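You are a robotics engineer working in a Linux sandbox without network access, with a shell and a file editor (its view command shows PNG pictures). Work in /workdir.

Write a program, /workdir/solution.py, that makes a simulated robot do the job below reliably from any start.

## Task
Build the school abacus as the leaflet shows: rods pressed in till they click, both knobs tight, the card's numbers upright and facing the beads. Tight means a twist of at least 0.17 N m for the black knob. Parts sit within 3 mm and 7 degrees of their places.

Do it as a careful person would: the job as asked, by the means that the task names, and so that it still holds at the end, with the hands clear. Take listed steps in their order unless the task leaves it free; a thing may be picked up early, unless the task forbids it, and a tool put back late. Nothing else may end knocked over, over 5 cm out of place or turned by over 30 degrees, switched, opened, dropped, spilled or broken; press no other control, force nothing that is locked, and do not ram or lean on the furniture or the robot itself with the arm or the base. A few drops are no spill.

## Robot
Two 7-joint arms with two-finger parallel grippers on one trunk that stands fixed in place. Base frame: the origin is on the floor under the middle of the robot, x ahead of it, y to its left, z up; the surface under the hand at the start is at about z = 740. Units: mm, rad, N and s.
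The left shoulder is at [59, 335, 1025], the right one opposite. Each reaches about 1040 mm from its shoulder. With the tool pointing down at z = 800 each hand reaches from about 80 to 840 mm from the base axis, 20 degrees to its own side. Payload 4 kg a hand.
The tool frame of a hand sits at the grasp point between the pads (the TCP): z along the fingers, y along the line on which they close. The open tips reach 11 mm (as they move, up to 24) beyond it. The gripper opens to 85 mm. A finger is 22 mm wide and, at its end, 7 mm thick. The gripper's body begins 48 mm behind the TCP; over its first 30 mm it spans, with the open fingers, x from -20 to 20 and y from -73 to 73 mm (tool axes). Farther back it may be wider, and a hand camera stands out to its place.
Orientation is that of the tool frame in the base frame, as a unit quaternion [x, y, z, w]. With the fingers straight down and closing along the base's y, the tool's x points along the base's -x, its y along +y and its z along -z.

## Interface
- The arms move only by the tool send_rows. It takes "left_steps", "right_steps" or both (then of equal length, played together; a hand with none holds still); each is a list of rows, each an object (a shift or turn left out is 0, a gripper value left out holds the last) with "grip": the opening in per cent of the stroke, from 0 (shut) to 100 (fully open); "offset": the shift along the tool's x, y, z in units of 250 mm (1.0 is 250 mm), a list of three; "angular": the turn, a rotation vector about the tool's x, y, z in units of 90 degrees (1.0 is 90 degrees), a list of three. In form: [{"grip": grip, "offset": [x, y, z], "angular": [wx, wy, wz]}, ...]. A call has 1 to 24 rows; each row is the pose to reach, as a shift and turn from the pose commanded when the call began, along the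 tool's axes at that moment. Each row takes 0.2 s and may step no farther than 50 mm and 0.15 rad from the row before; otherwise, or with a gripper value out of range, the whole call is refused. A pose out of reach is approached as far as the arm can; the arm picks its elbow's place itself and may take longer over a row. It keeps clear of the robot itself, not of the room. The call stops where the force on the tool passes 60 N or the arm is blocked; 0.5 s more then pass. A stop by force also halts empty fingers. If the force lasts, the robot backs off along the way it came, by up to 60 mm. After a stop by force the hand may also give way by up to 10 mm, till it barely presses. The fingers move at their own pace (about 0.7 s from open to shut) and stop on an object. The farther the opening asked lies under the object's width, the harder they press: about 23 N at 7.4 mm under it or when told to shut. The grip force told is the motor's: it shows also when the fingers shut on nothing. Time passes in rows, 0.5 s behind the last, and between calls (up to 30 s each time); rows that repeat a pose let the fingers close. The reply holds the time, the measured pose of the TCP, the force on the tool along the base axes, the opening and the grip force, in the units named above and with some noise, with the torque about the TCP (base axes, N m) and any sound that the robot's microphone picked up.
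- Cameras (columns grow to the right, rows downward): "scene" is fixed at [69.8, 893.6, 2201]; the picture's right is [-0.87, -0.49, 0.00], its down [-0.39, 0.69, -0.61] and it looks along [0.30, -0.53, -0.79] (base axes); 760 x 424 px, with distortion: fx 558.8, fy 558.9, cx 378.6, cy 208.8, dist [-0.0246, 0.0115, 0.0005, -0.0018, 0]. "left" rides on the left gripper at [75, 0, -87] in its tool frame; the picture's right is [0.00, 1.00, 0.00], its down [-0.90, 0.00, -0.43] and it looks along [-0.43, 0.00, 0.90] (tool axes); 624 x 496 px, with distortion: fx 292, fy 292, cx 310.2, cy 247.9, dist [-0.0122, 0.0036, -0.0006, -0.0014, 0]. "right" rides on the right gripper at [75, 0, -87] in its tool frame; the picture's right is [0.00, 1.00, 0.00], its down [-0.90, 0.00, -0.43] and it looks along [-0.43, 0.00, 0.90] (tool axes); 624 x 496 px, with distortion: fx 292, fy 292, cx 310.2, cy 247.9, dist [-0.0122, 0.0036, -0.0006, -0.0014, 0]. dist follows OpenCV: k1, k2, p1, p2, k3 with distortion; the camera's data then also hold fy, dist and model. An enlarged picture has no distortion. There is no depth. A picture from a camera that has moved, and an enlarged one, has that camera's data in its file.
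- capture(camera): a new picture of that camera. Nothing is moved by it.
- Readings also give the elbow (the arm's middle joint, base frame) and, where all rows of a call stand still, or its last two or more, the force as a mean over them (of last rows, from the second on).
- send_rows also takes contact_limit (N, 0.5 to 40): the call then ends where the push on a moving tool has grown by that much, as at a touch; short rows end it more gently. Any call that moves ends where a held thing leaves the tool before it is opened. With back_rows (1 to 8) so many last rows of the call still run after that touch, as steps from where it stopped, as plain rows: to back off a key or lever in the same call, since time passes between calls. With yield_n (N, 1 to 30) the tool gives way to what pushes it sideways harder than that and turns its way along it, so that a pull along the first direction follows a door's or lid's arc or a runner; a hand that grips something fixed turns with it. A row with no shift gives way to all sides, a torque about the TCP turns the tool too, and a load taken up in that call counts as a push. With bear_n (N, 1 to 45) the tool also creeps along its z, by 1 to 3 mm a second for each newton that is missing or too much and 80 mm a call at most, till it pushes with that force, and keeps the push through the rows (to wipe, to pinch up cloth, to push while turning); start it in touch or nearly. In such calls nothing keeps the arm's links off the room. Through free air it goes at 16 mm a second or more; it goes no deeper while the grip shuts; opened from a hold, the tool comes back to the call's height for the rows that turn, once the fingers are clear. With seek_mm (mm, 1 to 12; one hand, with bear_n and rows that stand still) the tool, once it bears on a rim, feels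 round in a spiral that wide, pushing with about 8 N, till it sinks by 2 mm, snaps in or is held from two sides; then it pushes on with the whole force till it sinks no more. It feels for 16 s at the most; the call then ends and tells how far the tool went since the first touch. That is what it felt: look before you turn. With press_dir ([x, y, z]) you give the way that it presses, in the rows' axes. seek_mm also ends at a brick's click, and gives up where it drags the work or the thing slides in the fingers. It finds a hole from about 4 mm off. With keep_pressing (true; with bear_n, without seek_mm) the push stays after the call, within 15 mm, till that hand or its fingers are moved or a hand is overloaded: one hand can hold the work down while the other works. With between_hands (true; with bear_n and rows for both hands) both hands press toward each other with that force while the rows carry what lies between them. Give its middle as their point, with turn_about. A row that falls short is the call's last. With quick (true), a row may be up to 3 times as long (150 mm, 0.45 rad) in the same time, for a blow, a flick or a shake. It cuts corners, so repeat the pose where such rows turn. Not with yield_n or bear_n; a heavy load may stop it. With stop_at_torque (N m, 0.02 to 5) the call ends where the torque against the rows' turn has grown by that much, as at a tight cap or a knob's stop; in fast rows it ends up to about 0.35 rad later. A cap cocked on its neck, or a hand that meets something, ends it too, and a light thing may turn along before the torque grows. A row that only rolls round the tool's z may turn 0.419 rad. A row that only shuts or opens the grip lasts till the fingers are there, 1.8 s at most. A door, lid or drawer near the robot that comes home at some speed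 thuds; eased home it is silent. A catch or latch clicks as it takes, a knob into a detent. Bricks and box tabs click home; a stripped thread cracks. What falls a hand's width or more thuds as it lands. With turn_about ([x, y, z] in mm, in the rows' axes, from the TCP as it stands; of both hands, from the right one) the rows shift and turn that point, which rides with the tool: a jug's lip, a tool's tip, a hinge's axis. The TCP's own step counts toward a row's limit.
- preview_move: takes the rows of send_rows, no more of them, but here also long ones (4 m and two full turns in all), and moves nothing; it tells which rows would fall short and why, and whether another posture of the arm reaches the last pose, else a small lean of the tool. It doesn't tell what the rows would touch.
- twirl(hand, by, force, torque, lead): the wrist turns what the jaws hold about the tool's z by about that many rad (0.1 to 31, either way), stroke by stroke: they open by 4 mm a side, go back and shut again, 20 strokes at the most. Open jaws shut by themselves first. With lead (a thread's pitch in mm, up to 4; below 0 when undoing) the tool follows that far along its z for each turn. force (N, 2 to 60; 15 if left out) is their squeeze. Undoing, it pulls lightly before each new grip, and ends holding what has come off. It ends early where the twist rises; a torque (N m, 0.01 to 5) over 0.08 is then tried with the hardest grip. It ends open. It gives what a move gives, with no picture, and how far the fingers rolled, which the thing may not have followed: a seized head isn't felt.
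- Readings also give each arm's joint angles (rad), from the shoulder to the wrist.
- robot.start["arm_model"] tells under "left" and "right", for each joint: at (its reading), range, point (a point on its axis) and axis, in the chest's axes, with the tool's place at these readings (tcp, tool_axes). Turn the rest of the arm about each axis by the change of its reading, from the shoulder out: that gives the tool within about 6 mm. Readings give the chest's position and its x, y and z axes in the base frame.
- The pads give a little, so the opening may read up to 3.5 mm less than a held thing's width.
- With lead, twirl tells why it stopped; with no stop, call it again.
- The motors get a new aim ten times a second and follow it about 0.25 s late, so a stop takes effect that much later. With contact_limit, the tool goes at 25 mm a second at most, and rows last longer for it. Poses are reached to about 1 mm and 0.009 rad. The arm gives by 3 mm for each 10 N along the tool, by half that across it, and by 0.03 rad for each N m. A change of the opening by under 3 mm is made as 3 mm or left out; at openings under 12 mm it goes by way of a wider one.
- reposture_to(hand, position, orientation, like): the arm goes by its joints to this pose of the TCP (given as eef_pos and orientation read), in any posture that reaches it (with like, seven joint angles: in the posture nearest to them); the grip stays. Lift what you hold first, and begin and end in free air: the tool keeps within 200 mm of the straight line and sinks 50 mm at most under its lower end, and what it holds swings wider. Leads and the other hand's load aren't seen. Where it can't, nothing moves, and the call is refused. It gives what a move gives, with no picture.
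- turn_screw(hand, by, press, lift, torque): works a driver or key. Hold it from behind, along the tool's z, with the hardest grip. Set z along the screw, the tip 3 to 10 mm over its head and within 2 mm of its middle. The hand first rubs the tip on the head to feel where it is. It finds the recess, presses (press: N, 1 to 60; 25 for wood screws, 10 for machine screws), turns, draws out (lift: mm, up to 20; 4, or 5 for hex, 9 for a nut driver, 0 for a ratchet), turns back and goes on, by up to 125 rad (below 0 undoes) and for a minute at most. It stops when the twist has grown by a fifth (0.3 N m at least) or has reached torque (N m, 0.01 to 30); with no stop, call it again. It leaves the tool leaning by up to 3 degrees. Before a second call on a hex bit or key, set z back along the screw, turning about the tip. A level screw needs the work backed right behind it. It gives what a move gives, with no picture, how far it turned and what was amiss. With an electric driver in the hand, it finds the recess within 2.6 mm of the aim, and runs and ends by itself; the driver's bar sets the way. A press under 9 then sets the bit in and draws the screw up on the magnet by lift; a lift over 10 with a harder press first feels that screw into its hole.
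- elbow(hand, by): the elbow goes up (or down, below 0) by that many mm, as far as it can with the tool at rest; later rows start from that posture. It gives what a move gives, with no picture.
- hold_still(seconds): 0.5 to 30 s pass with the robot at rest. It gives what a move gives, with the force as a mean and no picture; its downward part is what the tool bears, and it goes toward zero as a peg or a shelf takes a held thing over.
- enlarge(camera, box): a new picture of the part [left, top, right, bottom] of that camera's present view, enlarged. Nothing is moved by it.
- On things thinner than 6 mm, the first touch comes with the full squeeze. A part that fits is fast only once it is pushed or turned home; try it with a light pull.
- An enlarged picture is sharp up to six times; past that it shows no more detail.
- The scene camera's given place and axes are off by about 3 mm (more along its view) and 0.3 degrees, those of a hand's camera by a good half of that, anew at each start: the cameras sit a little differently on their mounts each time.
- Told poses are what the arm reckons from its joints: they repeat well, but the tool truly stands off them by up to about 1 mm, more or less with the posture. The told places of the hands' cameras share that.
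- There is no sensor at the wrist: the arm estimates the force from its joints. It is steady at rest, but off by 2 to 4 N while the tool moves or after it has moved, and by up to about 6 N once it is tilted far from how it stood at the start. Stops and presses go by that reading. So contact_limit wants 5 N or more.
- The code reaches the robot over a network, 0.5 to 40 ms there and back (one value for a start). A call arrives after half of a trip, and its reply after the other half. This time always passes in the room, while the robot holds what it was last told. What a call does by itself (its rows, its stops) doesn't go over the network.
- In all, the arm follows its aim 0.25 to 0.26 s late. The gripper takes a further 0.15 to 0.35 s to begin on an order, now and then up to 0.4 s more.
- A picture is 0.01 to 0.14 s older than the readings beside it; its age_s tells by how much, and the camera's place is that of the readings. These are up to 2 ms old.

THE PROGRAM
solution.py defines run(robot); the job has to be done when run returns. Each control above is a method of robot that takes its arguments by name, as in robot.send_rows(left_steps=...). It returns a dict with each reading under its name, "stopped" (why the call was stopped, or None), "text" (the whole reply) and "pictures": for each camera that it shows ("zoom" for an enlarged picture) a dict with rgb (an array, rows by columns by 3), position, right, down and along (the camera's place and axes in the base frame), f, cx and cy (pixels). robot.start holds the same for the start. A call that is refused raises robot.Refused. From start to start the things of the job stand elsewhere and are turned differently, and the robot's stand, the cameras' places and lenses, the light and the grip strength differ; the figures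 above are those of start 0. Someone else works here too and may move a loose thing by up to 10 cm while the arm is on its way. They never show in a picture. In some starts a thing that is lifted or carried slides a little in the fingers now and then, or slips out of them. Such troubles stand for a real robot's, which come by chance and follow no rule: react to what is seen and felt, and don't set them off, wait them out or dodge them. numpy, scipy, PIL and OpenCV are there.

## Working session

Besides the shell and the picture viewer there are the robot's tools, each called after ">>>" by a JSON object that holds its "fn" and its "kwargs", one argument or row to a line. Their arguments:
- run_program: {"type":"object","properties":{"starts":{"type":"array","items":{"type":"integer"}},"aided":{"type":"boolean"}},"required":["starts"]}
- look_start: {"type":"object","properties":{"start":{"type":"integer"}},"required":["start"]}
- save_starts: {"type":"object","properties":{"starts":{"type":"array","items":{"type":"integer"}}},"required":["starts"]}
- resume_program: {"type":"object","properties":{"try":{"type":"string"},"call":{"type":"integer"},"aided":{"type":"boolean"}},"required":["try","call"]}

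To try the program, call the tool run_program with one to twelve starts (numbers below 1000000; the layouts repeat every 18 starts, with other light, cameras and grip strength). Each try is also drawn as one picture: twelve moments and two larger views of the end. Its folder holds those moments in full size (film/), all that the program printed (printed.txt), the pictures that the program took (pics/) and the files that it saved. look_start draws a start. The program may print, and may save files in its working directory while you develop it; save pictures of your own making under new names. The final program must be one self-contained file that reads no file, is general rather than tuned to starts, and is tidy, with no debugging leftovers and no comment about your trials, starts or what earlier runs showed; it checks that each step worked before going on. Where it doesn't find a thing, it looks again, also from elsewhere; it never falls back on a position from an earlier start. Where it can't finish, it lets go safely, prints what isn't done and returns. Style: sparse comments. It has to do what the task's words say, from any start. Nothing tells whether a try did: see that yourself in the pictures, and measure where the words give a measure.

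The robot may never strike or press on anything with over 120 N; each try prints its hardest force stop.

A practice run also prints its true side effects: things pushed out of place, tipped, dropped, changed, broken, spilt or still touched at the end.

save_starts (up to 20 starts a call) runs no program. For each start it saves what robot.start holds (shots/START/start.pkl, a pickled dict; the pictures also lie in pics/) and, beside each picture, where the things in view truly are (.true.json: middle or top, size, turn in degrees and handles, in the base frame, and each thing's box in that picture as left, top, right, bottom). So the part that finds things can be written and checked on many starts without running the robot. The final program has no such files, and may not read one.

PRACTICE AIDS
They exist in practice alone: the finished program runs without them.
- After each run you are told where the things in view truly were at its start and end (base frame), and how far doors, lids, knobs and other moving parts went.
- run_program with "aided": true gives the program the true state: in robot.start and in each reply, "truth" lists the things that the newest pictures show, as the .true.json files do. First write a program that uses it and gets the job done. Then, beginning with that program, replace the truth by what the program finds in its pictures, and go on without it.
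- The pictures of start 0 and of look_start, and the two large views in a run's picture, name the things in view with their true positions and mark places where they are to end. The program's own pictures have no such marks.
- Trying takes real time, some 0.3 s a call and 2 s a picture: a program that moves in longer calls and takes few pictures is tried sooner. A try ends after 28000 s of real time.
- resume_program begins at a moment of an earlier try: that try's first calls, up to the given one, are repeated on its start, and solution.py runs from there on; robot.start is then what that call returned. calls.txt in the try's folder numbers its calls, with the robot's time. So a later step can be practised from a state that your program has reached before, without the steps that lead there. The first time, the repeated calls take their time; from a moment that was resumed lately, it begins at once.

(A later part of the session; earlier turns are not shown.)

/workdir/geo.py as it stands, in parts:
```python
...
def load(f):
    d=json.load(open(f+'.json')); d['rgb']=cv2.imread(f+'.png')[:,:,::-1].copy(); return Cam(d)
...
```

>>> {"fn": "run_program", "kwargs": {
  "starts": [168,169,170,171,172,173,174,175,176,177,178,179]
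}}

```text
start 168: the program ran to its end; ended at 1157 s after 461 calls; force stops 0; side effects: none; picture: runs/050_start168/film.png
truly, at the start (base frame, mm): red bead middle [606.0, 497.0, 759.0], turned 81.0 degrees; red bead middle [771.0, 492.0, 747.0], turned -155.0 degrees; red bead middle [527.0, 558.0, 747.0], turned 63.0 degrees; yellow bead middle [448.0, 466.0, 747.0], turned 68.0 degrees; yellow bead middle [733.0, 117.0, 759.0], turned -175.0 degrees; green bead middle [768.0, 363.0, 747.0], turned -169.0 degrees; green bead middle [708.0, 481.0, 759.0], turned 11.0 degrees; green bead middle [737.0, 216.0, 759.0], turned -162.0 degrees; green bead middle [458.0, 367.0, 753.0], turned -77.0 degrees; blue bead middle [459.0, 325.0, 752.0], turned -40.0 degrees; blue bead middle [654.0, 374.0, 759.0], turned 96.0 degrees; top rail middle [510.0, 140.0, 765.0], turned -90.0 degrees; number card middle [693.0, -130.0, 814.0], turned -90.0 degrees; steel rod middle [516.0, -61.0, 798.0], turned -90.0 degrees; steel rod middle [516.0, -107.0, 798.0], turned -90.0 degrees; steel rod middle [516.0, -154.0, 798.0], turned -90.0 degrees
truly, at the end (base frame, mm): red bead middle [603.0, 213.0, 781.0], turned 63.0 degrees; red bead middle [603.0, 213.0, 809.0], turned -96.0 degrees; red bead middle [603.0, 213.0, 795.0], turned 72.0 degrees; yellow bead middle [603.0, 164.0, 781.0], turned 24.0 degrees; yellow bead middle [603.0, 165.0, 795.0], turned 149.0 degrees; green bead middle [602.0, 117.0, 809.0], turned 139.0 degrees; green bead middle [602.0, 117.0, 781.0], turned 5.0 degrees; green bead middle [603.0, 116.0, 795.0], turned -178.0 degrees; green bead middle [602.0, 117.0, 823.0], turned -100.0 degrees; blue bead middle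 [602.0, 69.0, 795.0], turned -130.0 degrees; blue bead middle [601.0, 69.0, 781.0], turned 88.0 degrees; top rail middle [602.0, 141.0, 850.0], turned -91.0 degrees; number card middle [637.0, 139.0, 822.0], turned -90.0 degrees; steel rod middle [602.0, 213.0, 806.0], turned -75.0 degrees; steel rod middle [602.0, 165.0, 806.0], turned -75.0 degrees; steel rod middle [602.0, 117.0, 806.0], turned -75.0 degrees

start 169: the program ran to its end; ended at 1182 s after 456 calls; force stops 0; side effects: none; picture: runs/050_start169/film.png
truly, at the start (base frame, mm): red bead middle [590.0, 489.0, 747.0], turned -120.0 degrees; red bead middle [766.0, 309.0, 747.0], turned 118.0 degrees; red bead middle [452.0, 258.0, 747.0], turned 110.0 degrees; yellow bead middle [634.0, 331.0, 759.0], turned 12.0 degrees; yellow bead middle [664.0, 483.0, 753.0], turned 12.0 degrees; green bead middle [805.0, 395.0, 747.0], turned 142.0 degrees; green bead middle [662.0, 280.0, 759.0], turned -31.0 degrees; green bead middle [506.0, 395.0, 759.0], turned 113.0 degrees; green bead middle [450.0, 457.0, 747.0], turned -21.0 degrees; blue bead middle [731.0, 49.0, 759.0], turned 98.0 degrees; blue bead middle [687.0, 369.0, 759.0], turned 159.0 degrees; top rail middle [510.0, 90.0, 765.0], turned -90.0 degrees; number card middle [693.0, -180.0, 814.0], turned -90.0 degrees; steel rod middle [516.0, -111.0, 798.0], turned -90.0 degrees; steel rod middle [516.0, -157.0, 798.0], turned -90.0 degrees; steel rod middle [516.0, -204.0, 798.0], turned -90.0 degrees
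truly, at the end (base frame, mm): red bead middle [603.0, 161.0, 781.0], turned -109.0 degrees; red bead middle [603.0, 161.0, 809.0], turned 22.0 degrees; red bead middle [603.0, 161.0, 795.0], turned 66.0 degrees; yellow bead middle [603.0, 113.0, 781.0], turned 7.0 degrees; yellow bead middle [603.0, 113.0, 795.0], turned -83.0 degrees; green bead middle [602.0, 66.0, 809.0], turned 82.0 degrees; green bead middle [602.0, 66.0, 823.0], turned -39.0 degrees; green bead middle [603.0, 66.0, 781.0], turned 111.0 degrees; green bead middle [602.0, 66.0, 795.0], turned -53.0 degrees; blue bead middle [602.0, 18.0, 795.0], turned 65.0 degrees; blue bead middle [602.0, 17.0, 781.0], turned 141.0 degrees; top rail middle [603.0, 89.0, 850.0], turned -90.0 degrees; number card middle [637.0, 89.0, 822.0], turned -90.0 degrees; steel rod middle [602.0, 162.0, 806.0], turned -60.0 degrees; steel rod middle [602.0, 114.0, 806.0], turned -135.0 degrees; steel rod middle [602.0, 66.0, 806.0], turned -90.0 degrees

start 170: the program ran to its end; ended at 1216 s after 488 calls; force stops 0; side effects: none; picture: runs/050_start170/film.png
truly, at the start (base frame, mm): red bead middle [403.0, 22.0, 747.0], turned 143.0 degrees; red bead middle [726.0, 124.0, 747.0], turned 30.0 degrees; red bead middle [492.0, 338.0, 747.0], turned 62.0 degrees; yellow bead middle [518.0, 288.0, 759.0], turned -149.0 degrees; yellow bead middle [439.0, 208.0, 759.0], turned -14.0 degrees; green bead middle [738.0, 218.0, 747.0], turned -133.0 degrees; green bead middle [436.0, 357.0, 747.0], turned 53.0 degrees; green bead middle [648.0, 292.0, 759.0], turned -101.0 degrees; green bead middle [584.0, 354.0, 747.0], turned -109.0 degrees; blue bead middle [409.0, 290.0, 752.0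], turned 107.0 degrees; blue bead middle [643.0, 134.0, 759.0], turned -57.0 degrees; top rail middle [460.0, -60.0, 765.0], turned -90.0 degrees; number card middle [643.0, -330.0, 814.0], turned -90.0 degrees; steel rod middle [467.0, -261.0, 798.0], turned -90.0 degrees; steel rod middle [467.0, -307.0, 798.0], turned -90.0 degrees; steel rod middle [467.0, -354.0, 798.0], turned -90.0 degrees
truly, at the end (base frame, mm): red bead middle [552.0, 12.0, 781.0], turned -147.0 degrees; red bead middle [551.0, 12.0, 809.0], turned 77.0 degrees; red bead middle [551.0, 12.0, 795.0], turned 72.0 degrees; yellow bead middle [552.0, -36.0, 781.0], turned -140.0 degrees; yellow bead middle [551.0, -37.0, 795.0], turned -37.0 degrees; green bead middle [552.0, -85.0, 823.0], turned -95.0 degrees; green bead middle [552.0, -85.0, 795.0], turned 57.0 degrees; green bead middle [552.0, -85.0, 809.0], turned -98.0 degrees; green bead middle [552.0, -85.0, 781.0], turned -117.0 degrees; blue bead middle [552.0, -132.0, 795.0], turned 81.0 degrees; blue bead middle [551.0, -132.0, 781.0], turned -62.0 degrees; top rail middle [552.0, -61.0, 850.0], turned -90.0 degrees; number card middle [587.0, -60.0, 822.0], turned -90.0 degrees; steel rod middle [552.0, 11.0, 806.0], turned -90.0 degrees; steel rod middle [552.0, -37.0, 806.0], turned -90.0 degrees; steel rod middle [552.0, -85.0, 806.0], turned -90.0 degrees
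threading red bead 2: the part is no longer where it was
threading blue bead 2: the arm was stopped on its way
tightening the right knob: the part has slipped out of the fingers

start 171: the program ran to its end; ended at 1187 s after 464 calls; force stops 0; side effects: none; picture: runs/050_start171/film.png
truly, at the start (base frame, mm): red bead middle [672.0, 79.0, 759.0], turned 95.0 degrees; red bead middle [665.0, 145.0, 759.0], turned -90.0 degrees; red bead middle [548.0, 333.0, 753.0], turned -4.0 degrees; yellow bead middle [675.0, 8.0, 759.0], turned 32.0 degrees; yellow bead middle [611.0, 365.0, 747.0], turned -2.0 degrees; green bead middle [715.0, 251.0, 747.0], turned 136.0 degrees; green bead middle [402.0, 260.0, 747.0], turned -52.0 degrees; green bead middle [412.0, 91.0, 753.0], turned 143.0 degrees; green bead middle [620.0, 118.0, 759.0], turned 6.0 degrees; blue bead middle [620.0, 218.0, 759.0], turned 64.0 degrees; blue bead middle [433.0, 318.0, 759.0], turned 158.0 degrees; top rail middle [460.0, -60.0, 765.0], turned -90.0 degrees; number card middle [643.0, -330.0, 814.0], turned -90.0 degrees; steel rod middle [466.0, -261.0, 798.0], turned -90.0 degrees; steel rod middle [466.0, -308.0, 798.0], turned -90.0 degrees; steel rod middle [466.0, -354.0, 798.0], turned -90.0 degrees
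truly, at the end (base frame, mm): red bead middle [552.0, 12.0, 795.0], turned 95.0 degrees; red bead middle [553.0, 12.0, 781.0], turned -100.0 degrees; red bead middle [551.0, 13.0, 809.0], turned 25.0 degrees; yellow bead middle [551.0, -35.0, 795.0], turned 23.0 degrees; yellow bead middle [552.0, -35.0, 781.0], turned 7.0 degrees; green bead middle [552.0, -83.0, 809.0], turned 179.0 degrees; green bead middle [552.0, -83.0, 795.0], turned -100.0 degrees; green bead middle [552.0, -84.0, 823.0], turned 169.0 degrees; green bead middle [552.0, -84.0, 781.0], turned 28.0 degrees; blue bead middle [551.0, -131.0, 781.0], turned 69.0 degrees; blue bead middle [552.0, -131.0, 795.0], turned 156.0 degrees; top rail middle [553.0, -60.0, 850.0], turned -90.0 degrees; number card middle [586.0, -60.0, 822.0], turned -90.0 degrees; steel rod middle [552.0, 12.0, 806.0], turned -90.0 degrees; steel rod middle [552.0, -36.0, 806.0], turned -90.0 degrees; steel rod middle [552.0, -84.0, 806.0], turned -84.0 degrees
tightening the left knob: the part has slipped out of the fingers

start 172: the program ran to its end; ended at 1309 s after 538 calls; force stops 0; side effects: none; picture: runs/050_start172/film.png
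truly, at the start (base frame, mm): red bead middle [614.0, 495.0, 747.0], turned -177.0 degrees; red bead middle [732.0, 265.0, 747.0], turned 8.0 degrees; red bead middle [494.0, 377.0, 759.0], turned 148.0 degrees; yellow bead middle [513.0, 259.0, 759.0], turned -147.0 degrees; yellow bead middle [713.0, 71.0, 753.0], turned 85.0 degrees; green bead middle [722.0, 443.0, 747.0], turned 74.0 degrees; green bead middle [508.0, 468.0, 759.0], turned -25.0 degrees; green bead middle [408.0, 146.0, 752.0], turned 109.0 degrees; green bead middle [460.0, 498.0, 747.0], turned -171.0 degrees; blue bead middle [593.0, 449.0, 759.0], turned -79.0 degrees; blue bead middle [697.0, 155.0, 759.0], turned -63.0 degrees; top rail middle [460.0, 90.0, 765.0], turned -90.0 degrees; number card middle [643.0, -180.0, 814.0], turned -90.0 degrees; steel rod middle [466.0, -111.0, 798.0], turned -90.0 degrees; steel rod middle [466.0, -157.0, 798.0], turned -90.0 degrees; steel rod middle [466.0, -204.0, 798.0], turned -90.0 degrees
truly, at the end (base frame, mm): red bead middle [551.0, 162.0, 795.0], turned -180.0 degrees; red bead middle [551.0, 162.0, 809.0], turned 70.0 degrees; red bead middle [551.0, 161.0, 781.0], turned 145.0 degrees; yellow bead middle [551.0, 114.0, 781.0], turned -146.0 degrees; yellow bead middle [552.0, 114.0, 795.0], turned -144.0 degrees; green bead middle [552.0, 66.0, 809.0], turned 125.0 degrees; green bead middle [552.0, 66.0, 823.0], turned -25.0 degrees; green bead middle [551.0, 66.0, 795.0], turned 7.0 degrees; green bead middle [551.0, 66.0, 781.0], turned -172.0 degrees; blue bead middle [551.0, 18.0, 781.0], turned -73.0 degrees; blue bead middle [551.0, 19.0, 795.0], turned -69.0 degrees; top rail middle [551.0, 90.0, 850.0], turned -90.0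 degrees; number card middle [586.0, 89.0, 822.0], turned -90.0 degrees; steel rod middle [551.0, 162.0, 806.0], turned -90.0 degrees; steel rod middle [551.0, 114.0, 806.0], turned -90.0 degrees; steel rod middle [551.0, 66.0, 806.0], turned -90.0 degrees
the part has slipped out of the fingers
standing the blue column's rod: the rod is not in its hole
standing the blue column's rod: the grip missed
standing the blue column's rod: the grip missed
threading yellow bead 1: the part is no longer where it was

start 173: the program ran to its end; ended at 1177 s after 471 calls; force stops 0; side effects: none; picture: runs/050_start173/film.png
truly, at the start (base frame, mm): red bead middle [716.0, 107.0, 759.0], turned 83.0 degrees; red bead middle [729.0, 390.0, 759.0], turned 166.0 degrees; red bead middle [449.0, 220.0, 747.0], turned -1.0 degrees; yellow bead middle [749.0, 58.0, 759.0], turned -168.0 degrees; yellow bead middle [457.0, 328.0, 753.0], turned -84.0 degrees; green bead middle [793.0, 353.0, 747.0], turned 54.0 degrees; green bead middle [595.0, 298.0, 759.0], turned 66.0 degrees; green bead middle [716.0, 186.0, 759.0], turned -158.0 degrees; green bead middle [484.0, 441.0, 747.0], turned -108.0 degrees; blue bead middle [531.0, 352.0, 759.0], turned -6.0 degrees; blue bead middle [442.0, 122.0, 747.0], turned 94.0 degrees; top rail middle [510.0, 40.0, 765.0], turned -90.0 degrees; number card middle [693.0, -230.0, 814.0], turned -90.0 degrees; steel rod middle [517.0, -161.0, 798.0], turned -90.0 degrees; steel rod middle [517.0, -207.0, 798.0], turned -90.0 degrees; steel rod middle [517.0, -254.0, 798.0], turned -90.0 degrees
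truly, at the end (base frame, mm): red bead middle [601.0, 111.0, 809.0], turned 83.0 degrees; red bead middle [601.0, 111.0, 795.0], turned 166.0 degrees; red bead middle [601.0, 111.0, 781.0], turned -58.0 degrees; yellow bead middle [601.0, 63.0, 795.0], turned 160.0 degrees; yellow bead middle [601.0, 63.0, 781.0], turned 78.0 degrees; green bead middle [601.0, 16.0, 823.0], turned 57.0 degrees; green bead middle [601.0, 15.0, 781.0], turned 66.0 degrees; green bead middle [601.0, 15.0, 809.0], turned -159.0 degrees; green bead middle [601.0, 15.0, 795.0], turned -115.0 degrees; blue bead middle [601.0, -32.0, 781.0], turned 1.0 degrees; blue bead middle [601.0, -33.0, 795.0], turned 67.0 degrees; top rail middle [601.0, 40.0, 850.0], turned -90.0 degrees; number card middle [636.0, 40.0, 822.0], turned -90.0 degrees; steel rod middle [601.0, 111.0, 806.0], turned -135.0 degrees; steel rod middle [601.0, 63.0, 806.0], turned -90.0 degrees; steel rod middle [601.0, 15.0, 806.0], turned -90.0 degrees

start 174: the program ran to its end; ended at 1118 s after 416 calls; force stops 0; side effects: none; picture: runs/050_start174/film.png
truly, at the start (base frame, mm): red bead middle [707.0, 263.0, 759.0], turned 39.0 degrees; red bead middle [720.0, 323.0, 759.0], turned -132.0 degrees; red bead middle [589.0, 348.0, 759.0], turned 121.0 degrees; yellow bead middle [520.0, 254.0, 759.0], turned 76.0 degrees; yellow bead middle [668.0, 357.0, 759.0], turned -46.0 degrees; green bead middle [772.0, 349.0, 747.0], turned 83.0 degrees; green bead middle [497.0, 498.0, 747.0], turned 124.0 degrees; green bead middle [599.0, 402.0, 759.0], turned 57.0 degrees; green bead middle [458.0, 275.0, 752.0], turned 4.0 degrees; blue bead middle [703.0, 160.0, 759.0], turned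 -109.0 degrees; blue bead middle [621.0, 504.0, 747.0], turned -46.0 degrees; top rail middle [510.0, 90.0, 765.0], turned -90.0 degrees; number card middle [693.0, -180.0, 814.0], turned -90.0 degrees; steel rod middle [516.0, -111.0, 798.0], turned -90.0 degrees; steel rod middle [516.0, -157.0, 798.0], turned -90.0 degrees; steel rod middle [516.0, -204.0, 798.0], turned -90.0 degrees
truly, at the end (base frame, mm): red bead middle [601.0, 161.0, 781.0], turned 44.0 degrees; red bead middle [601.0, 161.0, 809.0], turned -126.0 degrees; red bead middle [602.0, 161.0, 795.0], turned 119.0 degrees; yellow bead middle [601.0, 114.0, 781.0], turned 73.0 degrees; yellow bead middle [602.0, 113.0, 795.0], turned -72.0 degrees; green bead middle [601.0, 65.0, 823.0], turned 80.0 degrees; green bead middle [601.0, 65.0, 795.0], turned 127.0 degrees; green bead middle [602.0, 65.0, 781.0], turned 56.0 degrees; green bead middle [601.0, 65.0, 809.0], turned -94.0 degrees; blue bead middle [602.0, 17.0, 795.0], turned -106.0 degrees; blue bead middle [601.0, 18.0, 781.0], turned -43.0 degrees; top rail middle [603.0, 90.0, 850.0], turned -90.0 degrees; number card middle [637.0, 89.0, 822.0], turned -90.0 degrees; steel rod middle [602.0, 162.0, 806.0], turned -105.0 degrees; steel rod middle [602.0, 114.0, 806.0], turned -135.0 degrees; steel rod middle [602.0, 66.0, 806.0], turned -90.0 degrees

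start 175: the program ran to its end; ended at 1237 s after 452 calls; force stops 0; side effects: none; picture: runs/050_start175/film.png
truly, at the start (base frame, mm): red bead middle [429.0, 269.0, 759.0], turned 130.0 degrees; red bead middle [674.0, 313.0, 759.0], turned 104.0 degrees; red bead middle [499.0, 244.0, 759.0], turned 95.0 degrees; yellow bead middle [428.0, 363.0, 759.0], turned -178.0 degrees; yellow bead middle [632.0, 148.0, 759.0], turned -100.0 degrees; green bead middle [756.0, 255.0, 747.0], turned 127.0 degrees; green bead middle [443.0, 215.0, 759.0], turned 45.0 degrees; green bead middle [626.0, 364.0, 759.0], turned 59.0 degrees; green bead middle [715.0, 6.0, 753.0], turned -67.0 degrees; blue bead middle [411.0, 92.0, 753.0], turned -135.0 degrees; blue bead middle [540.0, 409.0, 747.0], turned -169.0 degrees; top rail middle [460.0, -10.0, 765.0], turned -90.0 degrees; number card middle [643.0, -280.0, 814.0], turned -90.0 degrees; steel rod middle [467.0, -211.0, 798.0], turned -90.0 degrees; steel rod middle [467.0, -257.0, 798.0], turned -90.0 degrees; steel rod middle [467.0, -304.0, 798.0], turned -90.0 degrees
truly, at the end (base frame, mm): red bead middle [553.0, 63.0, 795.0], turned 135.0 degrees; red bead middle [553.0, 63.0, 809.0], turned 106.0 degrees; red bead middle [553.0, 63.0, 781.0], turned 90.0 degrees; yellow bead middle [553.0, 15.0, 795.0], turned -173.0 degrees; yellow bead middle [553.0, 15.0, 781.0], turned -97.0 degrees; green bead middle [552.0, -32.0, 809.0], turned 52.0 degrees; green bead middle [552.0, -32.0, 795.0], turned 42.0 degrees; green bead middle [552.0, -33.0, 781.0], turned 48.0 degrees; green bead middle [551.0, -33.0, 823.0], turned 107.0 degrees; blue bead middle [552.0, -81.0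, 795.0], turned -160.0 degrees; blue bead middle [551.0, -81.0, 781.0], turned -158.0 degrees; top rail middle [553.0, -9.0, 850.0], turned -90.0 degrees; number card middle [587.0, -8.0, 822.0], turned -90.0 degrees; steel rod middle [552.0, 63.0, 806.0], turned -91.0 degrees; steel rod middle [552.0, 15.0, 806.0], turned -89.0 degrees; steel rod middle [552.0, -33.0, 806.0], turned -90.0 degrees

start 176: the program ran to its end; ended at 1192 s after 449 calls; force stops 0; side effects: none; picture: runs/050_start176/film.png
truly, at the start (base frame, mm): red bead middle [741.0, 300.0, 759.0], turned -54.0 degrees; red bead middle [839.0, 382.0, 747.0], turned 44.0 degrees; red bead middle [535.0, 367.0, 759.0], turned 88.0 degrees; yellow bead middle [504.0, 92.0, 753.0], turned 101.0 degrees; yellow bead middle [641.0, 450.0, 759.0], turned -92.0 degrees; green bead middle [772.0, 404.0, 759.0], turned -93.0 degrees; green bead middle [808.0, 162.0, 753.0], turned -76.0 degrees; green bead middle [733.0, 227.0, 759.0], turned -53.0 degrees; green bead middle [814.0, 215.0, 747.0], turned 151.0 degrees; blue bead middle [777.0, 105.0, 759.0], turned -118.0 degrees; blue bead middle [560.0, 469.0, 759.0], turned 108.0 degrees; top rail middle [560.0, 90.0, 765.0], turned -90.0 degrees; number card middle [743.0, -180.0, 814.0], turned -90.0 degrees; steel rod middle [566.0, -111.0, 798.0], turned -90.0 degrees; steel rod middle [566.0, -157.0, 798.0], turned -90.0 degrees; steel rod middle [566.0, -204.0, 798.0], turned -90.0 degrees
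truly, at the end (base frame, mm): red bead middle [652.0, 162.0, 795.0], turned -63.0 degrees; red bead middle [653.0, 162.0, 809.0], turned -56.0 degrees; red bead middle [652.0, 162.0, 781.0], turned 69.0 degrees; yellow bead middle [652.0, 114.0, 795.0], turned 5.0 degrees; yellow bead middle [652.0, 114.0, 781.0], turned -98.0 degrees; green bead middle [652.0, 66.0, 795.0], turned -109.0 degrees; green bead middle [651.0, 66.0, 823.0], turned -49.0 degrees; green bead middle [651.0, 66.0, 781.0], turned -35.0 degrees; green bead middle [652.0, 66.0, 809.0], turned 98.0 degrees; blue bead middle [652.0, 18.0, 781.0], turned -177.0 degrees; blue bead middle [652.0, 19.0, 795.0], turned 112.0 degrees; top rail middle [653.0, 91.0, 850.0], turned -90.0 degrees; number card middle [687.0, 92.0, 822.0], turned -90.0 degrees; steel rod middle [652.0, 162.0, 806.0], turned -135.0 degrees; steel rod middle [652.0, 114.0, 806.0], turned -121.0 degrees; steel rod middle [652.0, 66.0, 806.0], turned -151.0 degrees

start 177: the program ran to its end; ended at 1107 s after 432 calls; force stops 0; side effects: none; picture: runs/050_start177/film.png
truly, at the start (base frame, mm): red bead middle [549.0, 511.0, 747.0], turned 131.0 degrees; red bead middle [770.0, 259.0, 759.0], turned -141.0 degrees; red bead middle [649.0, 458.0, 759.0], turned 97.0 degrees; yellow bead middle [796.0, 72.0, 759.0], turned -148.0 degrees; yellow bead middle [608.0, 286.0, 759.0], turned 27.0 degrees; green bead middle [783.0, 337.0, 759.0], turned 96.0 degrees; green bead middle [635.0, 381.0, 759.0], turned 81.0 degrees; green bead middle [507.0, 297.0, 751.0], turned 55.0 degrees; green bead middle [712.0, 366.0, 759.0], turned -56.0 degrees; blue bead middle [760.0, 119.0, 759.0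], turned -89.0 degrees; blue bead middle [719.0, 442.0, 759.0], turned -132.0 degrees; top rail middle [560.0, 90.0, 765.0], turned -90.0 degrees; number card middle [743.0, -180.0, 814.0], turned -90.0 degrees; steel rod middle [566.0, -111.0, 798.0], turned -90.0 degrees; steel rod middle [566.0, -157.0, 798.0], turned -90.0 degrees; steel rod middle [566.0, -204.0, 798.0], turned -90.0 degrees
truly, at the end (base frame, mm): red bead middle [652.0, 161.0, 795.0], turned 134.0 degrees; red bead middle [652.0, 161.0, 809.0], turned -92.0 degrees; red bead middle [652.0, 161.0, 781.0], turned 99.0 degrees; yellow bead middle [651.0, 113.0, 795.0], turned 140.0 degrees; yellow bead middle [651.0, 114.0, 781.0], turned -20.0 degrees; green bead middle [651.0, 65.0, 823.0], turned 101.0 degrees; green bead middle [651.0, 66.0, 781.0], turned 82.0 degrees; green bead middle [651.0, 65.0, 809.0], turned -7.0 degrees; green bead middle [651.0, 65.0, 795.0], turned -21.0 degrees; blue bead middle [651.0, 18.0, 795.0], turned -126.0 degrees; blue bead middle [651.0, 17.0, 781.0], turned -125.0 degrees; top rail middle [652.0, 90.0, 850.0], turned -90.0 degrees; number card middle [689.0, 91.0, 822.0], turned -90.0 degrees; steel rod middle [652.0, 162.0, 806.0], turned -135.0 degrees; steel rod middle [652.0, 114.0, 806.0], turned -120.0 degrees; steel rod middle [651.0, 66.0, 806.0], turned -135.0 degrees

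start 178: the program ran to its end; ended at 1191 s after 476 calls; force stops 0; side effects: none; picture: runs/050_start178/film.png
truly, at the start (base frame, mm): red bead middle [819.0, -42.0, 747.0], turned 4.0 degrees; red bead middle [827.0, 261.0, 747.0], turned 91.0 degrees; red bead middle [506.0, -47.0, 747.0], turned -169.0 degrees; yellow bead middle [583.0, 349.0, 747.0], turned 98.0 degrees; yellow bead middle [522.0, 353.0, 747.0], turned 135.0 degrees; green bead middle [781.0, 125.0, 759.0], turned -40.0 degrees; green bead middle [750.0, 45.0, 759.0], turned 121.0 degrees; green bead middle [579.0, 295.0, 759.0], turned -115.0 degrees; green bead middle [506.0, 225.0, 747.0], turned -94.0 degrees; blue bead middle [634.0, 114.0, 759.0], turned 8.0 degrees; blue bead middle [730.0, 132.0, 759.0], turned -158.0 degrees; top rail middle [560.0, -60.0, 765.0], turned -90.0 degrees; number card middle [743.0, -330.0, 814.0], turned -90.0 degrees; steel rod middle [566.0, -261.0, 798.0], turned -90.0 degrees; steel rod middle [566.0, -307.0, 798.0], turned -90.0 degrees; steel rod middle [566.0, -354.0, 798.0], turned -90.0 degrees
truly, at the end (base frame, mm): red bead middle [652.0, 12.0, 809.0], turned 111.0 degrees; red bead middle [652.0, 12.0, 795.0], turned 12.0 degrees; red bead middle [652.0, 12.0, 781.0], turned -114.0 degrees; yellow bead middle [651.0, -36.0, 795.0], turned 140.0 degrees; yellow bead middle [652.0, -36.0, 781.0], turned 106.0 degrees; green bead middle [652.0, -84.0, 809.0], turned -75.0 degrees; green bead middle [651.0, -85.0, 795.0], turned 81.0 degrees; green bead middle [651.0, -83.0, 781.0], turned -83.0 degrees; green bead middle [652.0, -84.0, 823.0], turned -125.0 degrees; blue bead middle [651.0, -132.0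, 781.0], turned 9.0 degrees; blue bead middle [652.0, -132.0, 795.0], turned 155.0 degrees; top rail middle [652.0, -59.0, 850.0], turned -90.0 degrees; number card middle [687.0, -61.0, 822.0], turned -90.0 degrees; steel rod middle [652.0, 12.0, 806.0], turned -108.0 degrees; steel rod middle [652.0, -36.0, 806.0], turned -90.0 degrees; steel rod middle [652.0, -84.0, 806.0], turned -91.0 degrees
the part has slipped out of the fingers
fitting the top rail: the rail does not lie on its posts

start 179: the program ran to its end; ended at 1005 s after 684 calls; force stops 0; side effects: none; picture: runs/050_start179/film.png
truly, at the start (base frame, mm): red bead middle [548.0, 292.0, 759.0], turned 142.0 degrees; red bead middle [634.0, 391.0, 747.0], turned -158.0 degrees; red bead middle [549.0, 241.0, 759.0], turned -53.0 degrees; yellow bead middle [374.0, 251.0, 759.0], turned 159.0 degrees; yellow bead middle [673.0, 72.0, 747.0], turned -66.0 degrees; green bead middle [698.0, 237.0, 747.0], turned 134.0 degrees; green bead middle [351.0, 388.0, 747.0], turned 176.0 degrees; green bead middle [444.0, 264.0, 759.0], turned -18.0 degrees; green bead middle [441.0, 397.0, 747.0], turned -76.0 degrees; blue bead middle [552.0, 174.0, 759.0], turned 12.0 degrees; blue bead middle [568.0, 341.0, 759.0], turned 73.0 degrees; top rail middle [410.0, -10.0, 765.0], turned -90.0 degrees; number card middle [593.0, -280.0, 814.0], turned -90.0 degrees; steel rod middle [417.0, -211.0, 798.0], turned -90.0 degrees; steel rod middle [417.0, -257.0, 798.0], turned -90.0 degrees; steel rod middle [417.0, -304.0, 798.0], turned -90.0 degrees
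truly, at the end (base frame, mm): red bead middle [511.0, 75.0, 799.0], turned 150.0 degrees; red bead middle [509.0, 76.0, 813.0], turned -157.0 degrees; red bead middle [513.0, 76.0, 785.0], turned -47.0 degrees; yellow bead middle [515.0, 28.0, 785.0], turned 159.0 degrees; yellow bead middle [512.0, 28.0, 799.0], turned -28.0 degrees; green bead middle [509.0, -21.0, 827.0], turned 174.0 degrees; green bead middle [513.0, -20.0, 799.0], turned -173.0 degrees; green bead middle [515.0, -20.0, 785.0], turned -14.0 degrees; green bead middle [511.0, -21.0, 813.0], turned -60.0 degrees; blue bead middle [514.0, -68.0, 799.0], turned 43.0 degrees; blue bead middle [516.0, -68.0, 785.0], turned 91.0 degrees; top rail middle [505.0, 2.0, 854.0], turned -89.0 degrees; number card middle [598.0, -266.0, 814.0], turned -90.0 degrees; steel rod middle [510.0, 76.0, 810.0], turned -89.0 degrees; steel rod middle [511.0, 28.0, 810.0], turned -89.0 degrees; steel rod middle [512.0, -20.0, 810.0], turned -89.0 degrees
tightening the right knob: the part does not go in
tightening the right knob: the part does not go in
tightening the right knob: the base is not to be seen
tightening the right knob: the base is not to be seen
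tightening the right knob: the base is not to be seen
tightening the right knob: the base is not to be seen
tightening the right knob: the base is not to be seen
tightening the right knob: the base is not to be seen
Not done: tightening the right knob; tightening the left knob; standing the card in its slot
```

View /workdir/runs/050_start179/film.png

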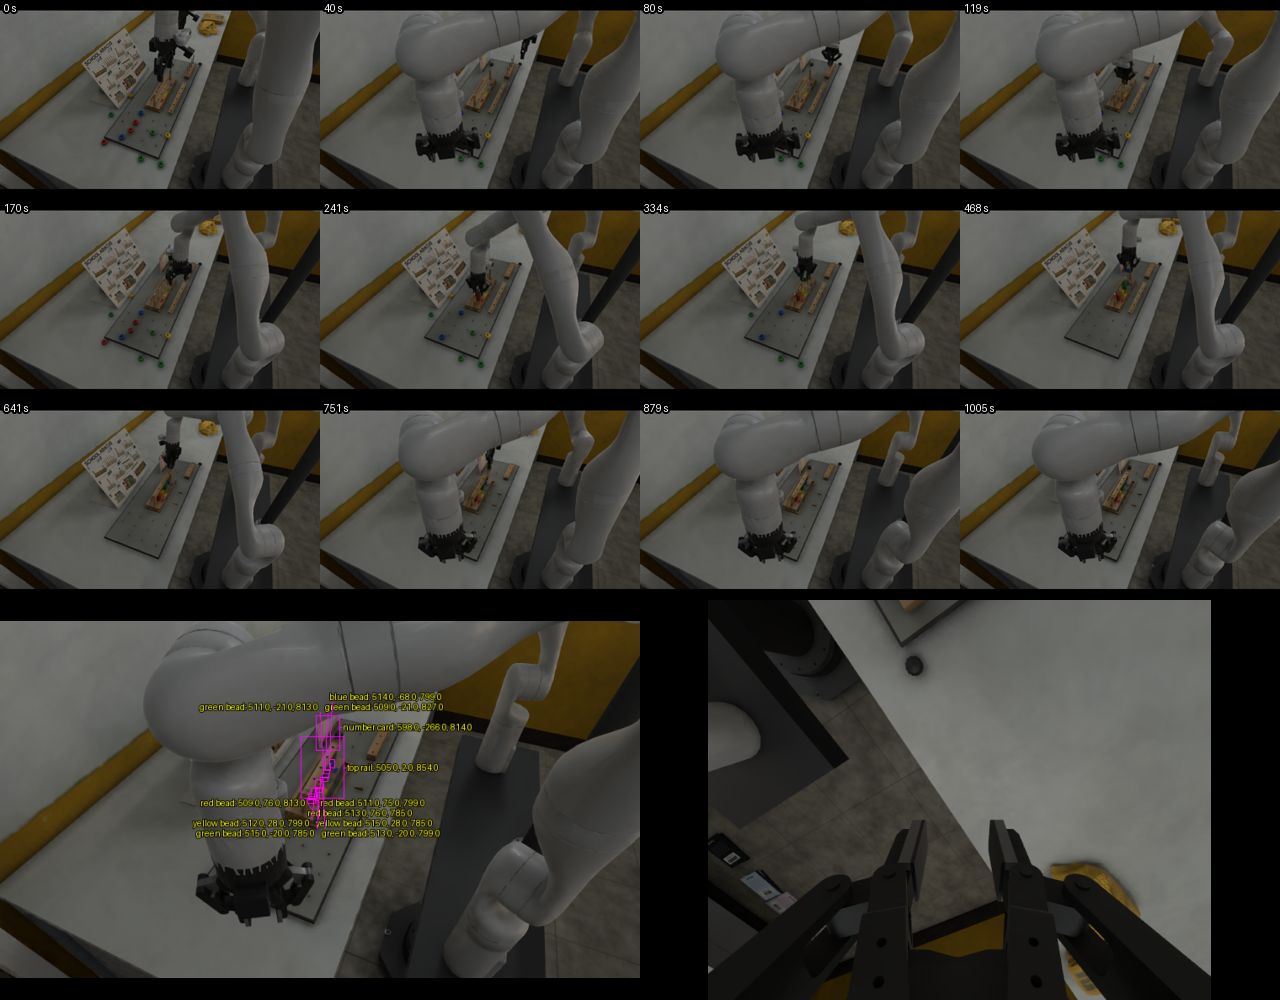

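```bash
cd /workdir; cat runs/050_start179/printed.txt | tail -15; wc -l runs/050_start179/calls.txt; head -3 runs/050_start179/calls.txt | cut -c1-300; ls runs/050_start179/pics | grep png | tr '\n' ' ' | cut -c1-3000
```

```text
tightening the right knob: the part does not go in
tightening the right knob: the part does not go in
tightening the right knob: the base is not to be seen
tightening the right knob: the base is not to be seen
tightening the right knob: the base is not to be seen
tightening the right knob: the base is not to be seen
tightening the right knob: the base is not to be seen
tightening the right knob: the base is not to be seen
Not done: tightening the right knob; tightening the left knob; standing the card in its slot
684 runs/050_start179/calls.txt
1 0.1 s capture
2 4.2 s send_rows
3 6.1 s send_rows
000_left.png 000_right.png 000_scene.png 001_left.png 005_zoom.png 007_zoom.png 009_zoom.png 012_zoom.png 016_zoom.png 018_zoom.png 020_zoom.png 023_zoom.png 025_left.png 027_left.png 031_right.png 033_right.png 036_zoom.png 055_zoom.png 074_zoom.png 092_zoom.png 112_zoom.png 114_zoom.png 116_zoom.png 119_zoom.png 132_zoom.png 134_zoom.png 136_zoom.png 138_zoom.png 151_zoom.png 153_zoom.png 155_zoom.png 157_zoom.png 170_zoom.png 172_zoom.png 174_zoom.png 176_zoom.png 189_zoom.png 191_zoom.png 193_zoom.png 196_zoom.png 216_zoom.png 219_zoom.png 221_zoom.png 223_zoom.png 235_zoom.png 237_zoom.png 239_zoom.png 241_zoom.png 253_zoom.png 256_zoom.png 258_zoom.png 260_zoom.png 272_zoom.png 274_zoom.png 276_zoom.png 278_zoom.png 290_zoom.png 292_zoom.png 294_zoom.png 296_zoom.png 308_zoom.png 310_zoom.png 312_zoom.png 314_zoom.png 326_zoom.png 328_zoom.png 330_zoom.png 349_zoom.png 351_zoom.png 354_zoom.png 356_zoom.png 366_zoom.png 368_zoom.png 371_zoom.png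 373_zoom.png 375_zoom.png 469_left.png 471_left.png 474_right.png 476_right.png 478_zoom.png 480_zoom.png 483_zoom.png 485_zoom.png 487_zoom.png 489_zoom.png 491_zoom.png 493_zoom.png 600_left.png 602_left.png 605_right.png 607_right.png 609_zoom.png 611_zoom.png 613_zoom.png 615_zoom.png 617_zoom.png 620_zoom.png 623_left.png 625_left.png 628_right.png 630_right.png 632_zoom.png 634_zoom.png 636_zoom.png 638_zoom.png 640_zoom.png 642_zoom.png 645_left.png 647_left.png 651_right.png 653_right.png 655_zoom.png 657_zoom.png 659_zoom.png 661_zoom.png 663_zoom.png 665_zoom.png 668_left.png 670_left.png 673_right.png 675_right.png 677_zoom.png 679_zoom.png 681_zoom.png 684_zoom.png 686_zoom.png 688_zoom.png 690_zoom.png 692_zoom.png 694_zoom.png 697_left.png 699_left.png 702_right.png 704_right.png 706_zoom.png 708_zoom.png 710_zoom.png 712_zoom.png 714_zoom.png 716_zoom.png 720_left.png 722_left.png 725_right.png 727_right.png 729_zoom.png 731_zoom.png 733_zoom.png 735_zoom.png 737_zoom.png 739_zoom.png 
```

```bash
cd /workdir && cat mont.py | head -20; python3 - <<'E'
import cv2, numpy as np
fs='351_zoom 354_zoom 356_zoom 366_zoom 368_zoom 371_zoom 373_zoom 375_zoom 478_zoom 480_zoom 483_zoom 485_zoom 487_zoom 489_zoom 491_zoom 493_zoom 609_zoom 615_zoom 617_zoom 620_zoom'.split()
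ims=[]
for f in fs:
    im=cv2.imread(f'runs/050_start179/pics/{f}.png'); im=cv2.resize(im,(312,248)); im=np.clip(im*1.6,0,255).astype(np.uint8); cv2.putText(im,f,(5,18),0,0.6,(0,255,255),2); ims.append(im)
cv2.imwrite('tmp/m.png',np.vstack([np.hstack(ims[i:i+5]) for i in range(0,20,5)]))
E
sed -n 300,480p runs/050_start179/calls.txt | awk '{printf "%s:%s:%s ", $1,$2,substr($4,1,4)}' | fold -w 200
```

```text
import sys, cv2, numpy as np, glob
# mont.py out cols gain files...
out,cols,gain=sys.argv[1],int(sys.argv[2]),float(sys.argv[3])
ims=[]
for f in sys.argv[4:]:
    a=cv2.imread(f); a=np.clip(a*gain,0,255).astype(np.uint8)
    cv2.putText(a,f.split('/')[-1][:-4],(4,14),0,0.5,(0,255,255),1); ims.append(a)
H=max(a.shape[0] for a in ims); W=max(a.shape[1] for a in ims)
ims=[np.pad(a,((0,H-a.shape[0]),(0,W-a.shape[1]),(0,0))) for a in ims]
while len(ims)%cols: ims.append(np.zeros_like(ims[0]))
M=np.vstack([np.hstack(ims[i:i+cols]) for i in range(0,len(ims),cols)])
if M.shape[1]>1900: M=cv2.resize(M,None,fx=1900/M.shape[1],fy=1900/M.shape[1],interpolation=cv2.INTER_AREA)
cv2.imwrite(out,M)
300:505.2:send 301:507.9:send 302:509.2:send 303:509.9:send 304:513.9:send 305:516.6:send 306:516.6:enla 307:518.4:send 308:518.4:enla 309:520.7:send 310:520.7:enla 311:525.3:send 312:525.3:enla 313:5
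27.2:send 314:528.3:send 315:529.4:send 316:534.1:send 317:535.6:send 318:536.8:send 319:537.9:send 320:542.0:send 321:545.5:send 322:545.5:enla 323:547.0:send 324:547.0:enla 325:548.9:send 326:549.0:
enla 327:551.1:send 328:551.1:enla 329:554.9:send 330:554.9:enla 331:557.0:send 332:558.1:send 333:559.2:send 334:564.6:send 335:565.9:send 336:566.6:send 337:569.1:send 338:570.8:send 339:571.5:send 
340:572.2:send 341:573.9:send 342:575.6:send 343:576.3:send 344:577.0:send 345:578.4:send 346:579.1:send 347:579.8:send 348:581.2:send 349:581.9:send 350:582.6:send 351:584.1:send 352:584.8:send 353:5
85.5:send 354:587.0:send 355:587.7:send 356:588.4:send 357:589.8:send 358:590.5:send 359:591.2:send 360:592.8:send 361:594.4:send 362:595.1:send 363:595.8:send 364:597.3:send 365:599.1:send 366:599.8:
send 367:600.5:send 368:602.2:send 369:602.9:send 370:603.6:send 371:605.1:send 372:605.8:send 373:606.5:send 374:607.9:send 375:608.6:send 376:609.3:send 377:610.8:send 378:611.5:send 379:612.1:send 
380:613.7:send 381:615.4:send 382:616.1:send 383:616.8:send 384:618.2:send 385:619.0:send 386:619.6:send 387:621.2:send 388:622.9:send 389:623.6:send 390:624.3:send 391:626.1:send 392:627.9:send 393:6
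28.6:send 394:629.3:send 395:630.9:send 396:632.4:send 397:633.1:send 398:633.8:send 399:635.2:send 400:637.0:send 401:637.8:send 402:638.5:send 403:639.8:send 404:640.6:send 405:641.4:send 406:642.8:
send 407:643.5:send 408:644.2:send 409:645.8:send 410:647.4:send 411:648.1:send 412:648.8:send 413:650.1:send 414:650.8:send 415:651.5:send 416:652.9:send 417:655.7:send 418:656.9:send 419:657.5:send 
420:660.9:send 421:660.9:capt 422:662.3:send 423:662.3:capt 424:665.0:send 425:668.0:send 426:668.0:capt 427:669.4:send 428:669.4:capt 429:671.6:send 430:671.6:enla 431:674.4:send 432:674.4:enla 433:6
76.9:send 434:676.9:enla 435:679.5:send 436:679.5:enla 437:681.0:send 438:681.0:enla 439:683.9:send 440:683.9:enla 441:686.9:send 442:686.9:enla 443:689.5:send 444:689.5:enla 445:691.4:send 446:692.9:
send 447:694.8:send 448:699.1:send 449:699.8:send 450:701.0:send 451:701.7:send 452:702.4:send 453:704.1:send 454:705.5:send 455:706.2:send 456:707.0:send 457:708.1:send 458:708.8:send 459:709.5:send 
460:710.8:send 461:712.2:send 462:712.9:send 463:713.6:send 464:715.1:send 465:716.5:send 466:717.2:send 467:717.9:send 468:719.4:send 469:720.8:send 470:721.5:send 471:722.2:send 472:723.6:send 473:7
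25.1:send 474:725.8:send 475:726.5:send 476:728.0:send 477:729.5:send 478:730.2:send 479:730.9:send 480:732.2:send 
```

View /workdir/tmp/m.png

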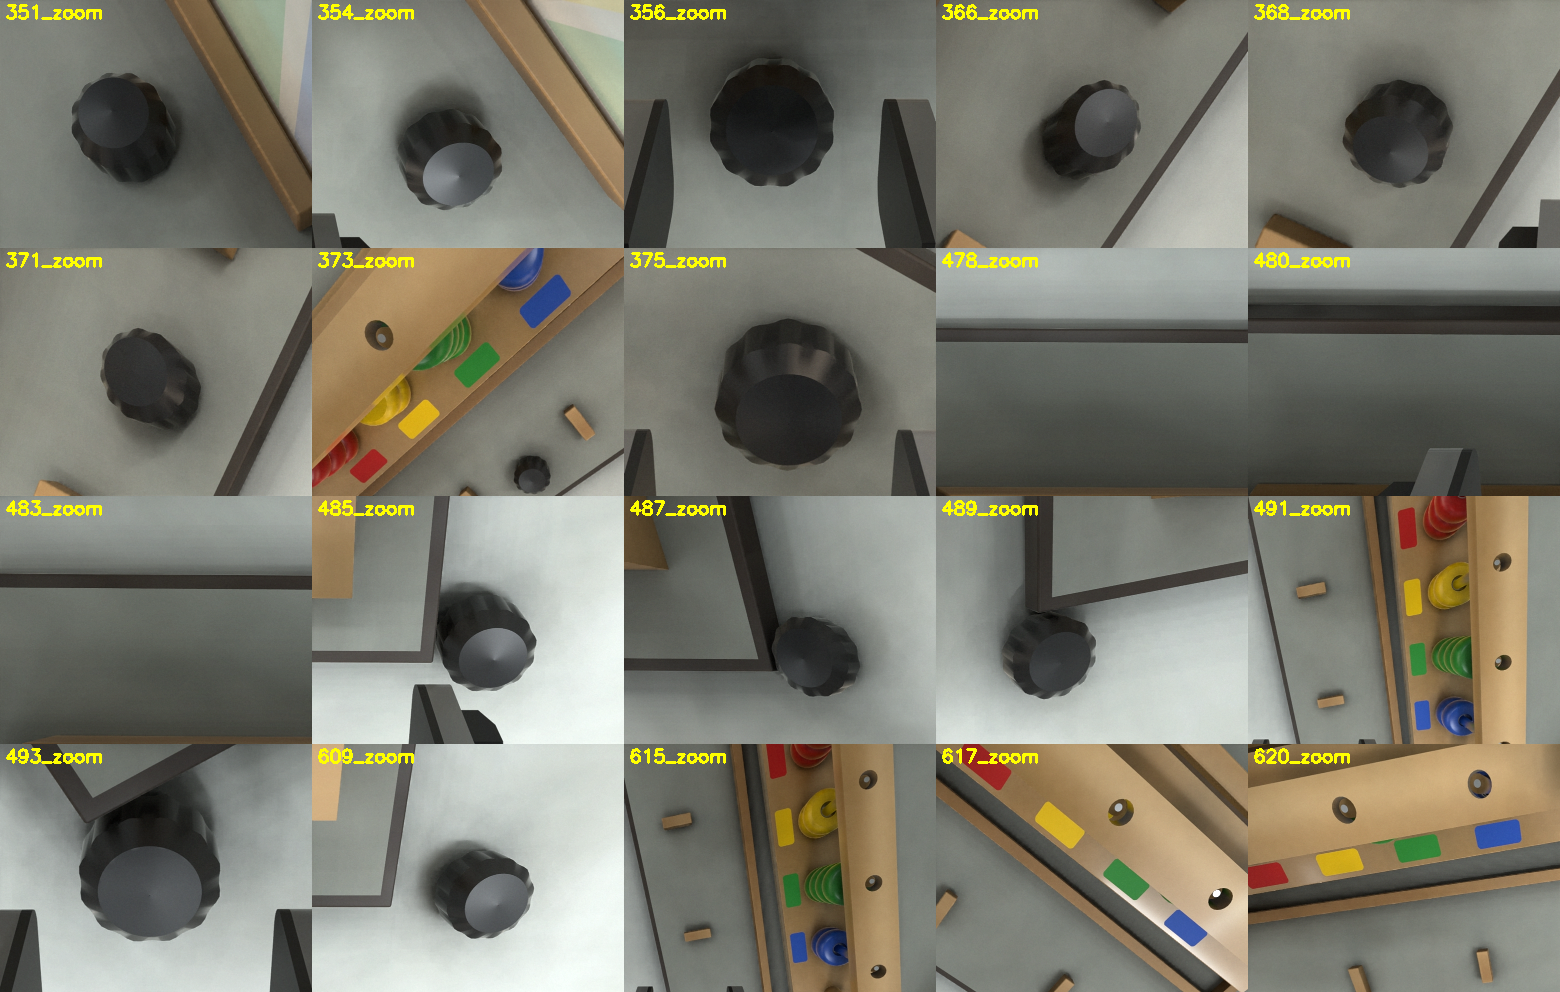

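```bash
cd /workdir && ls runs/050_start179/film; python3 - <<'E'
import json,glob
for n in (349,356,366,373,375,478,485,491,493):
    j=json.load(open(glob.glob(f'runs/050_start179/pics/{n}_*.json')[0])); print(n,{k:(v if not isinstance(v,list) else [round(x,2) for x in v]) for k,v in j.items() if k in('camera','of','position','along','down','right','name')})
E
(cat src/*.py; cat trace.py) > solution.py
```

```text
00_0s.png
01_40s.png
02_80s.png
03_119s.png
04_170s.png
05_241s.png
06_334s.png
07_468s.png
08_641s.png
09_751s.png
10_879s.png
11_1005s.png
349 {'position': [486.7, -259.9, 907.5], 'right': [0.86, -0.5, 0.01], 'down': [-0.46, -0.78, 0.43], 'along': [-0.21, -0.38, -0.9]}
356 {'position': [587.4, -303.2, 921.5], 'right': [0.01, -1.0, 0.01], 'down': [-1.0, -0.01, 0.1], 'along': [-0.1, -0.01, -1.0]}
366 {'position': [443.9, 62.0, 916.1], 'right': [-0.87, -0.5, 0.0], 'down': [-0.48, 0.84, 0.23], 'along': [-0.12, 0.2, -0.97]}
373 {'position': [477.3, -72.4, 955.2], 'right': [-0.64, -0.77, 0.0], 'down': [-0.69, 0.58, 0.43], 'along': [-0.33, 0.27, -0.9]}
375 {'position': [335.8, -51.6, 900.7], 'right': [-0.5, 0.87, -0.0], 'down': [0.78, 0.45, 0.43], 'along': [0.38, 0.21, -0.9]}
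478 {'position': [634.8, -144.0, 950.3], 'right': [0.01, -1.0, 0.0], 'down': [-0.9, -0.0, 0.43], 'along': [-0.43, -0.01, -0.9]}
485 {'position': [455.5, -354.8, 907.2], 'right': [0.01, -1.0, 0.0], 'down': [-0.9, -0.01, 0.43], 'along': [-0.43, -0.0, -0.9]}
491 {'position': [403.1, -9.1, 1001.7], 'right': [0.98, -0.18, 0.0], 'down': [-0.18, -0.96, 0.24], 'along': [-0.04, -0.23, -0.97]}
493 {'position': [412.4, -340.1, 889.0], 'right': [0.87, -0.5, 0.0], 'down': [-0.45, -0.78, 0.43], 'along': [-0.21, -0.38, -0.9]}
```

>>> {"fn": "run_program", "kwargs": {
  "starts": [179],
  "aided": true
}}

```text
start 179: the program ran to its end; ended at 1082 s after 433 calls; force stops 0; side effects: none; picture: runs/051_start179/film.png
truly, at the start (base frame, mm): red bead middle [548.0, 292.0, 759.0], turned 142.0 degrees; red bead middle [634.0, 391.0, 747.0], turned -158.0 degrees; red bead middle [549.0, 241.0, 759.0], turned -53.0 degrees; yellow bead middle [374.0, 251.0, 759.0], turned 159.0 degrees; yellow bead middle [673.0, 72.0, 747.0], turned -66.0 degrees; green bead middle [698.0, 237.0, 747.0], turned 134.0 degrees; green bead middle [351.0, 388.0, 747.0], turned 176.0 degrees; green bead middle [444.0, 264.0, 759.0], turned -18.0 degrees; green bead middle [441.0, 397.0, 747.0], turned -76.0 degrees; blue bead middle [552.0, 174.0, 759.0], turned 12.0 degrees; blue bead middle [568.0, 341.0, 759.0], turned 73.0 degrees; top rail middle [410.0, -10.0, 765.0], turned -90.0 degrees; number card middle [593.0, -280.0, 814.0], turned -90.0 degrees; steel rod middle [417.0, -211.0, 798.0], turned -90.0 degrees; steel rod middle [417.0, -257.0, 798.0], turned -90.0 degrees; steel rod middle [417.0, -304.0, 798.0], turned -90.0 degrees
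truly, at the end (base frame, mm): red bead middle [501.0, 63.0, 781.0], turned 149.0 degrees; red bead middle [503.0, 62.0, 809.0], turned -165.0 degrees; red bead middle [502.0, 62.0, 795.0], turned -51.0 degrees; yellow bead middle [503.0, 15.0, 781.0], turned 153.0 degrees; yellow bead middle [502.0, 15.0, 795.0], turned -25.0 degrees; green bead middle [502.0, -33.0, 823.0], turned 158.0 degrees; green bead middle [502.0, -33.0, 809.0], turned 172.0 degrees; green bead middle [502.0, -33.0, 781.0], turned -28.0 degrees; green bead middle [502.0, -33.0, 795.0], turned -37.0 degrees; blue bead middle [502.0, -81.0, 795.0], turned 12.0 degrees; blue bead middle [502.0, -81.0, 781.0], turned 73.0 degrees; top rail middle [502.0, -9.0, 850.0], turned -90.0 degrees; number card middle [537.0, -10.0, 822.0], turned -90.0 degrees; steel rod middle [502.0, 63.0, 806.0], turned -90.0 degrees; steel rod middle [502.0, 15.0, 806.0], turned -90.0 degrees; steel rod middle [502.0, -33.0, 806.0], turned -90.0 degrees
real 1921 sim 1081.6 calls 433
```

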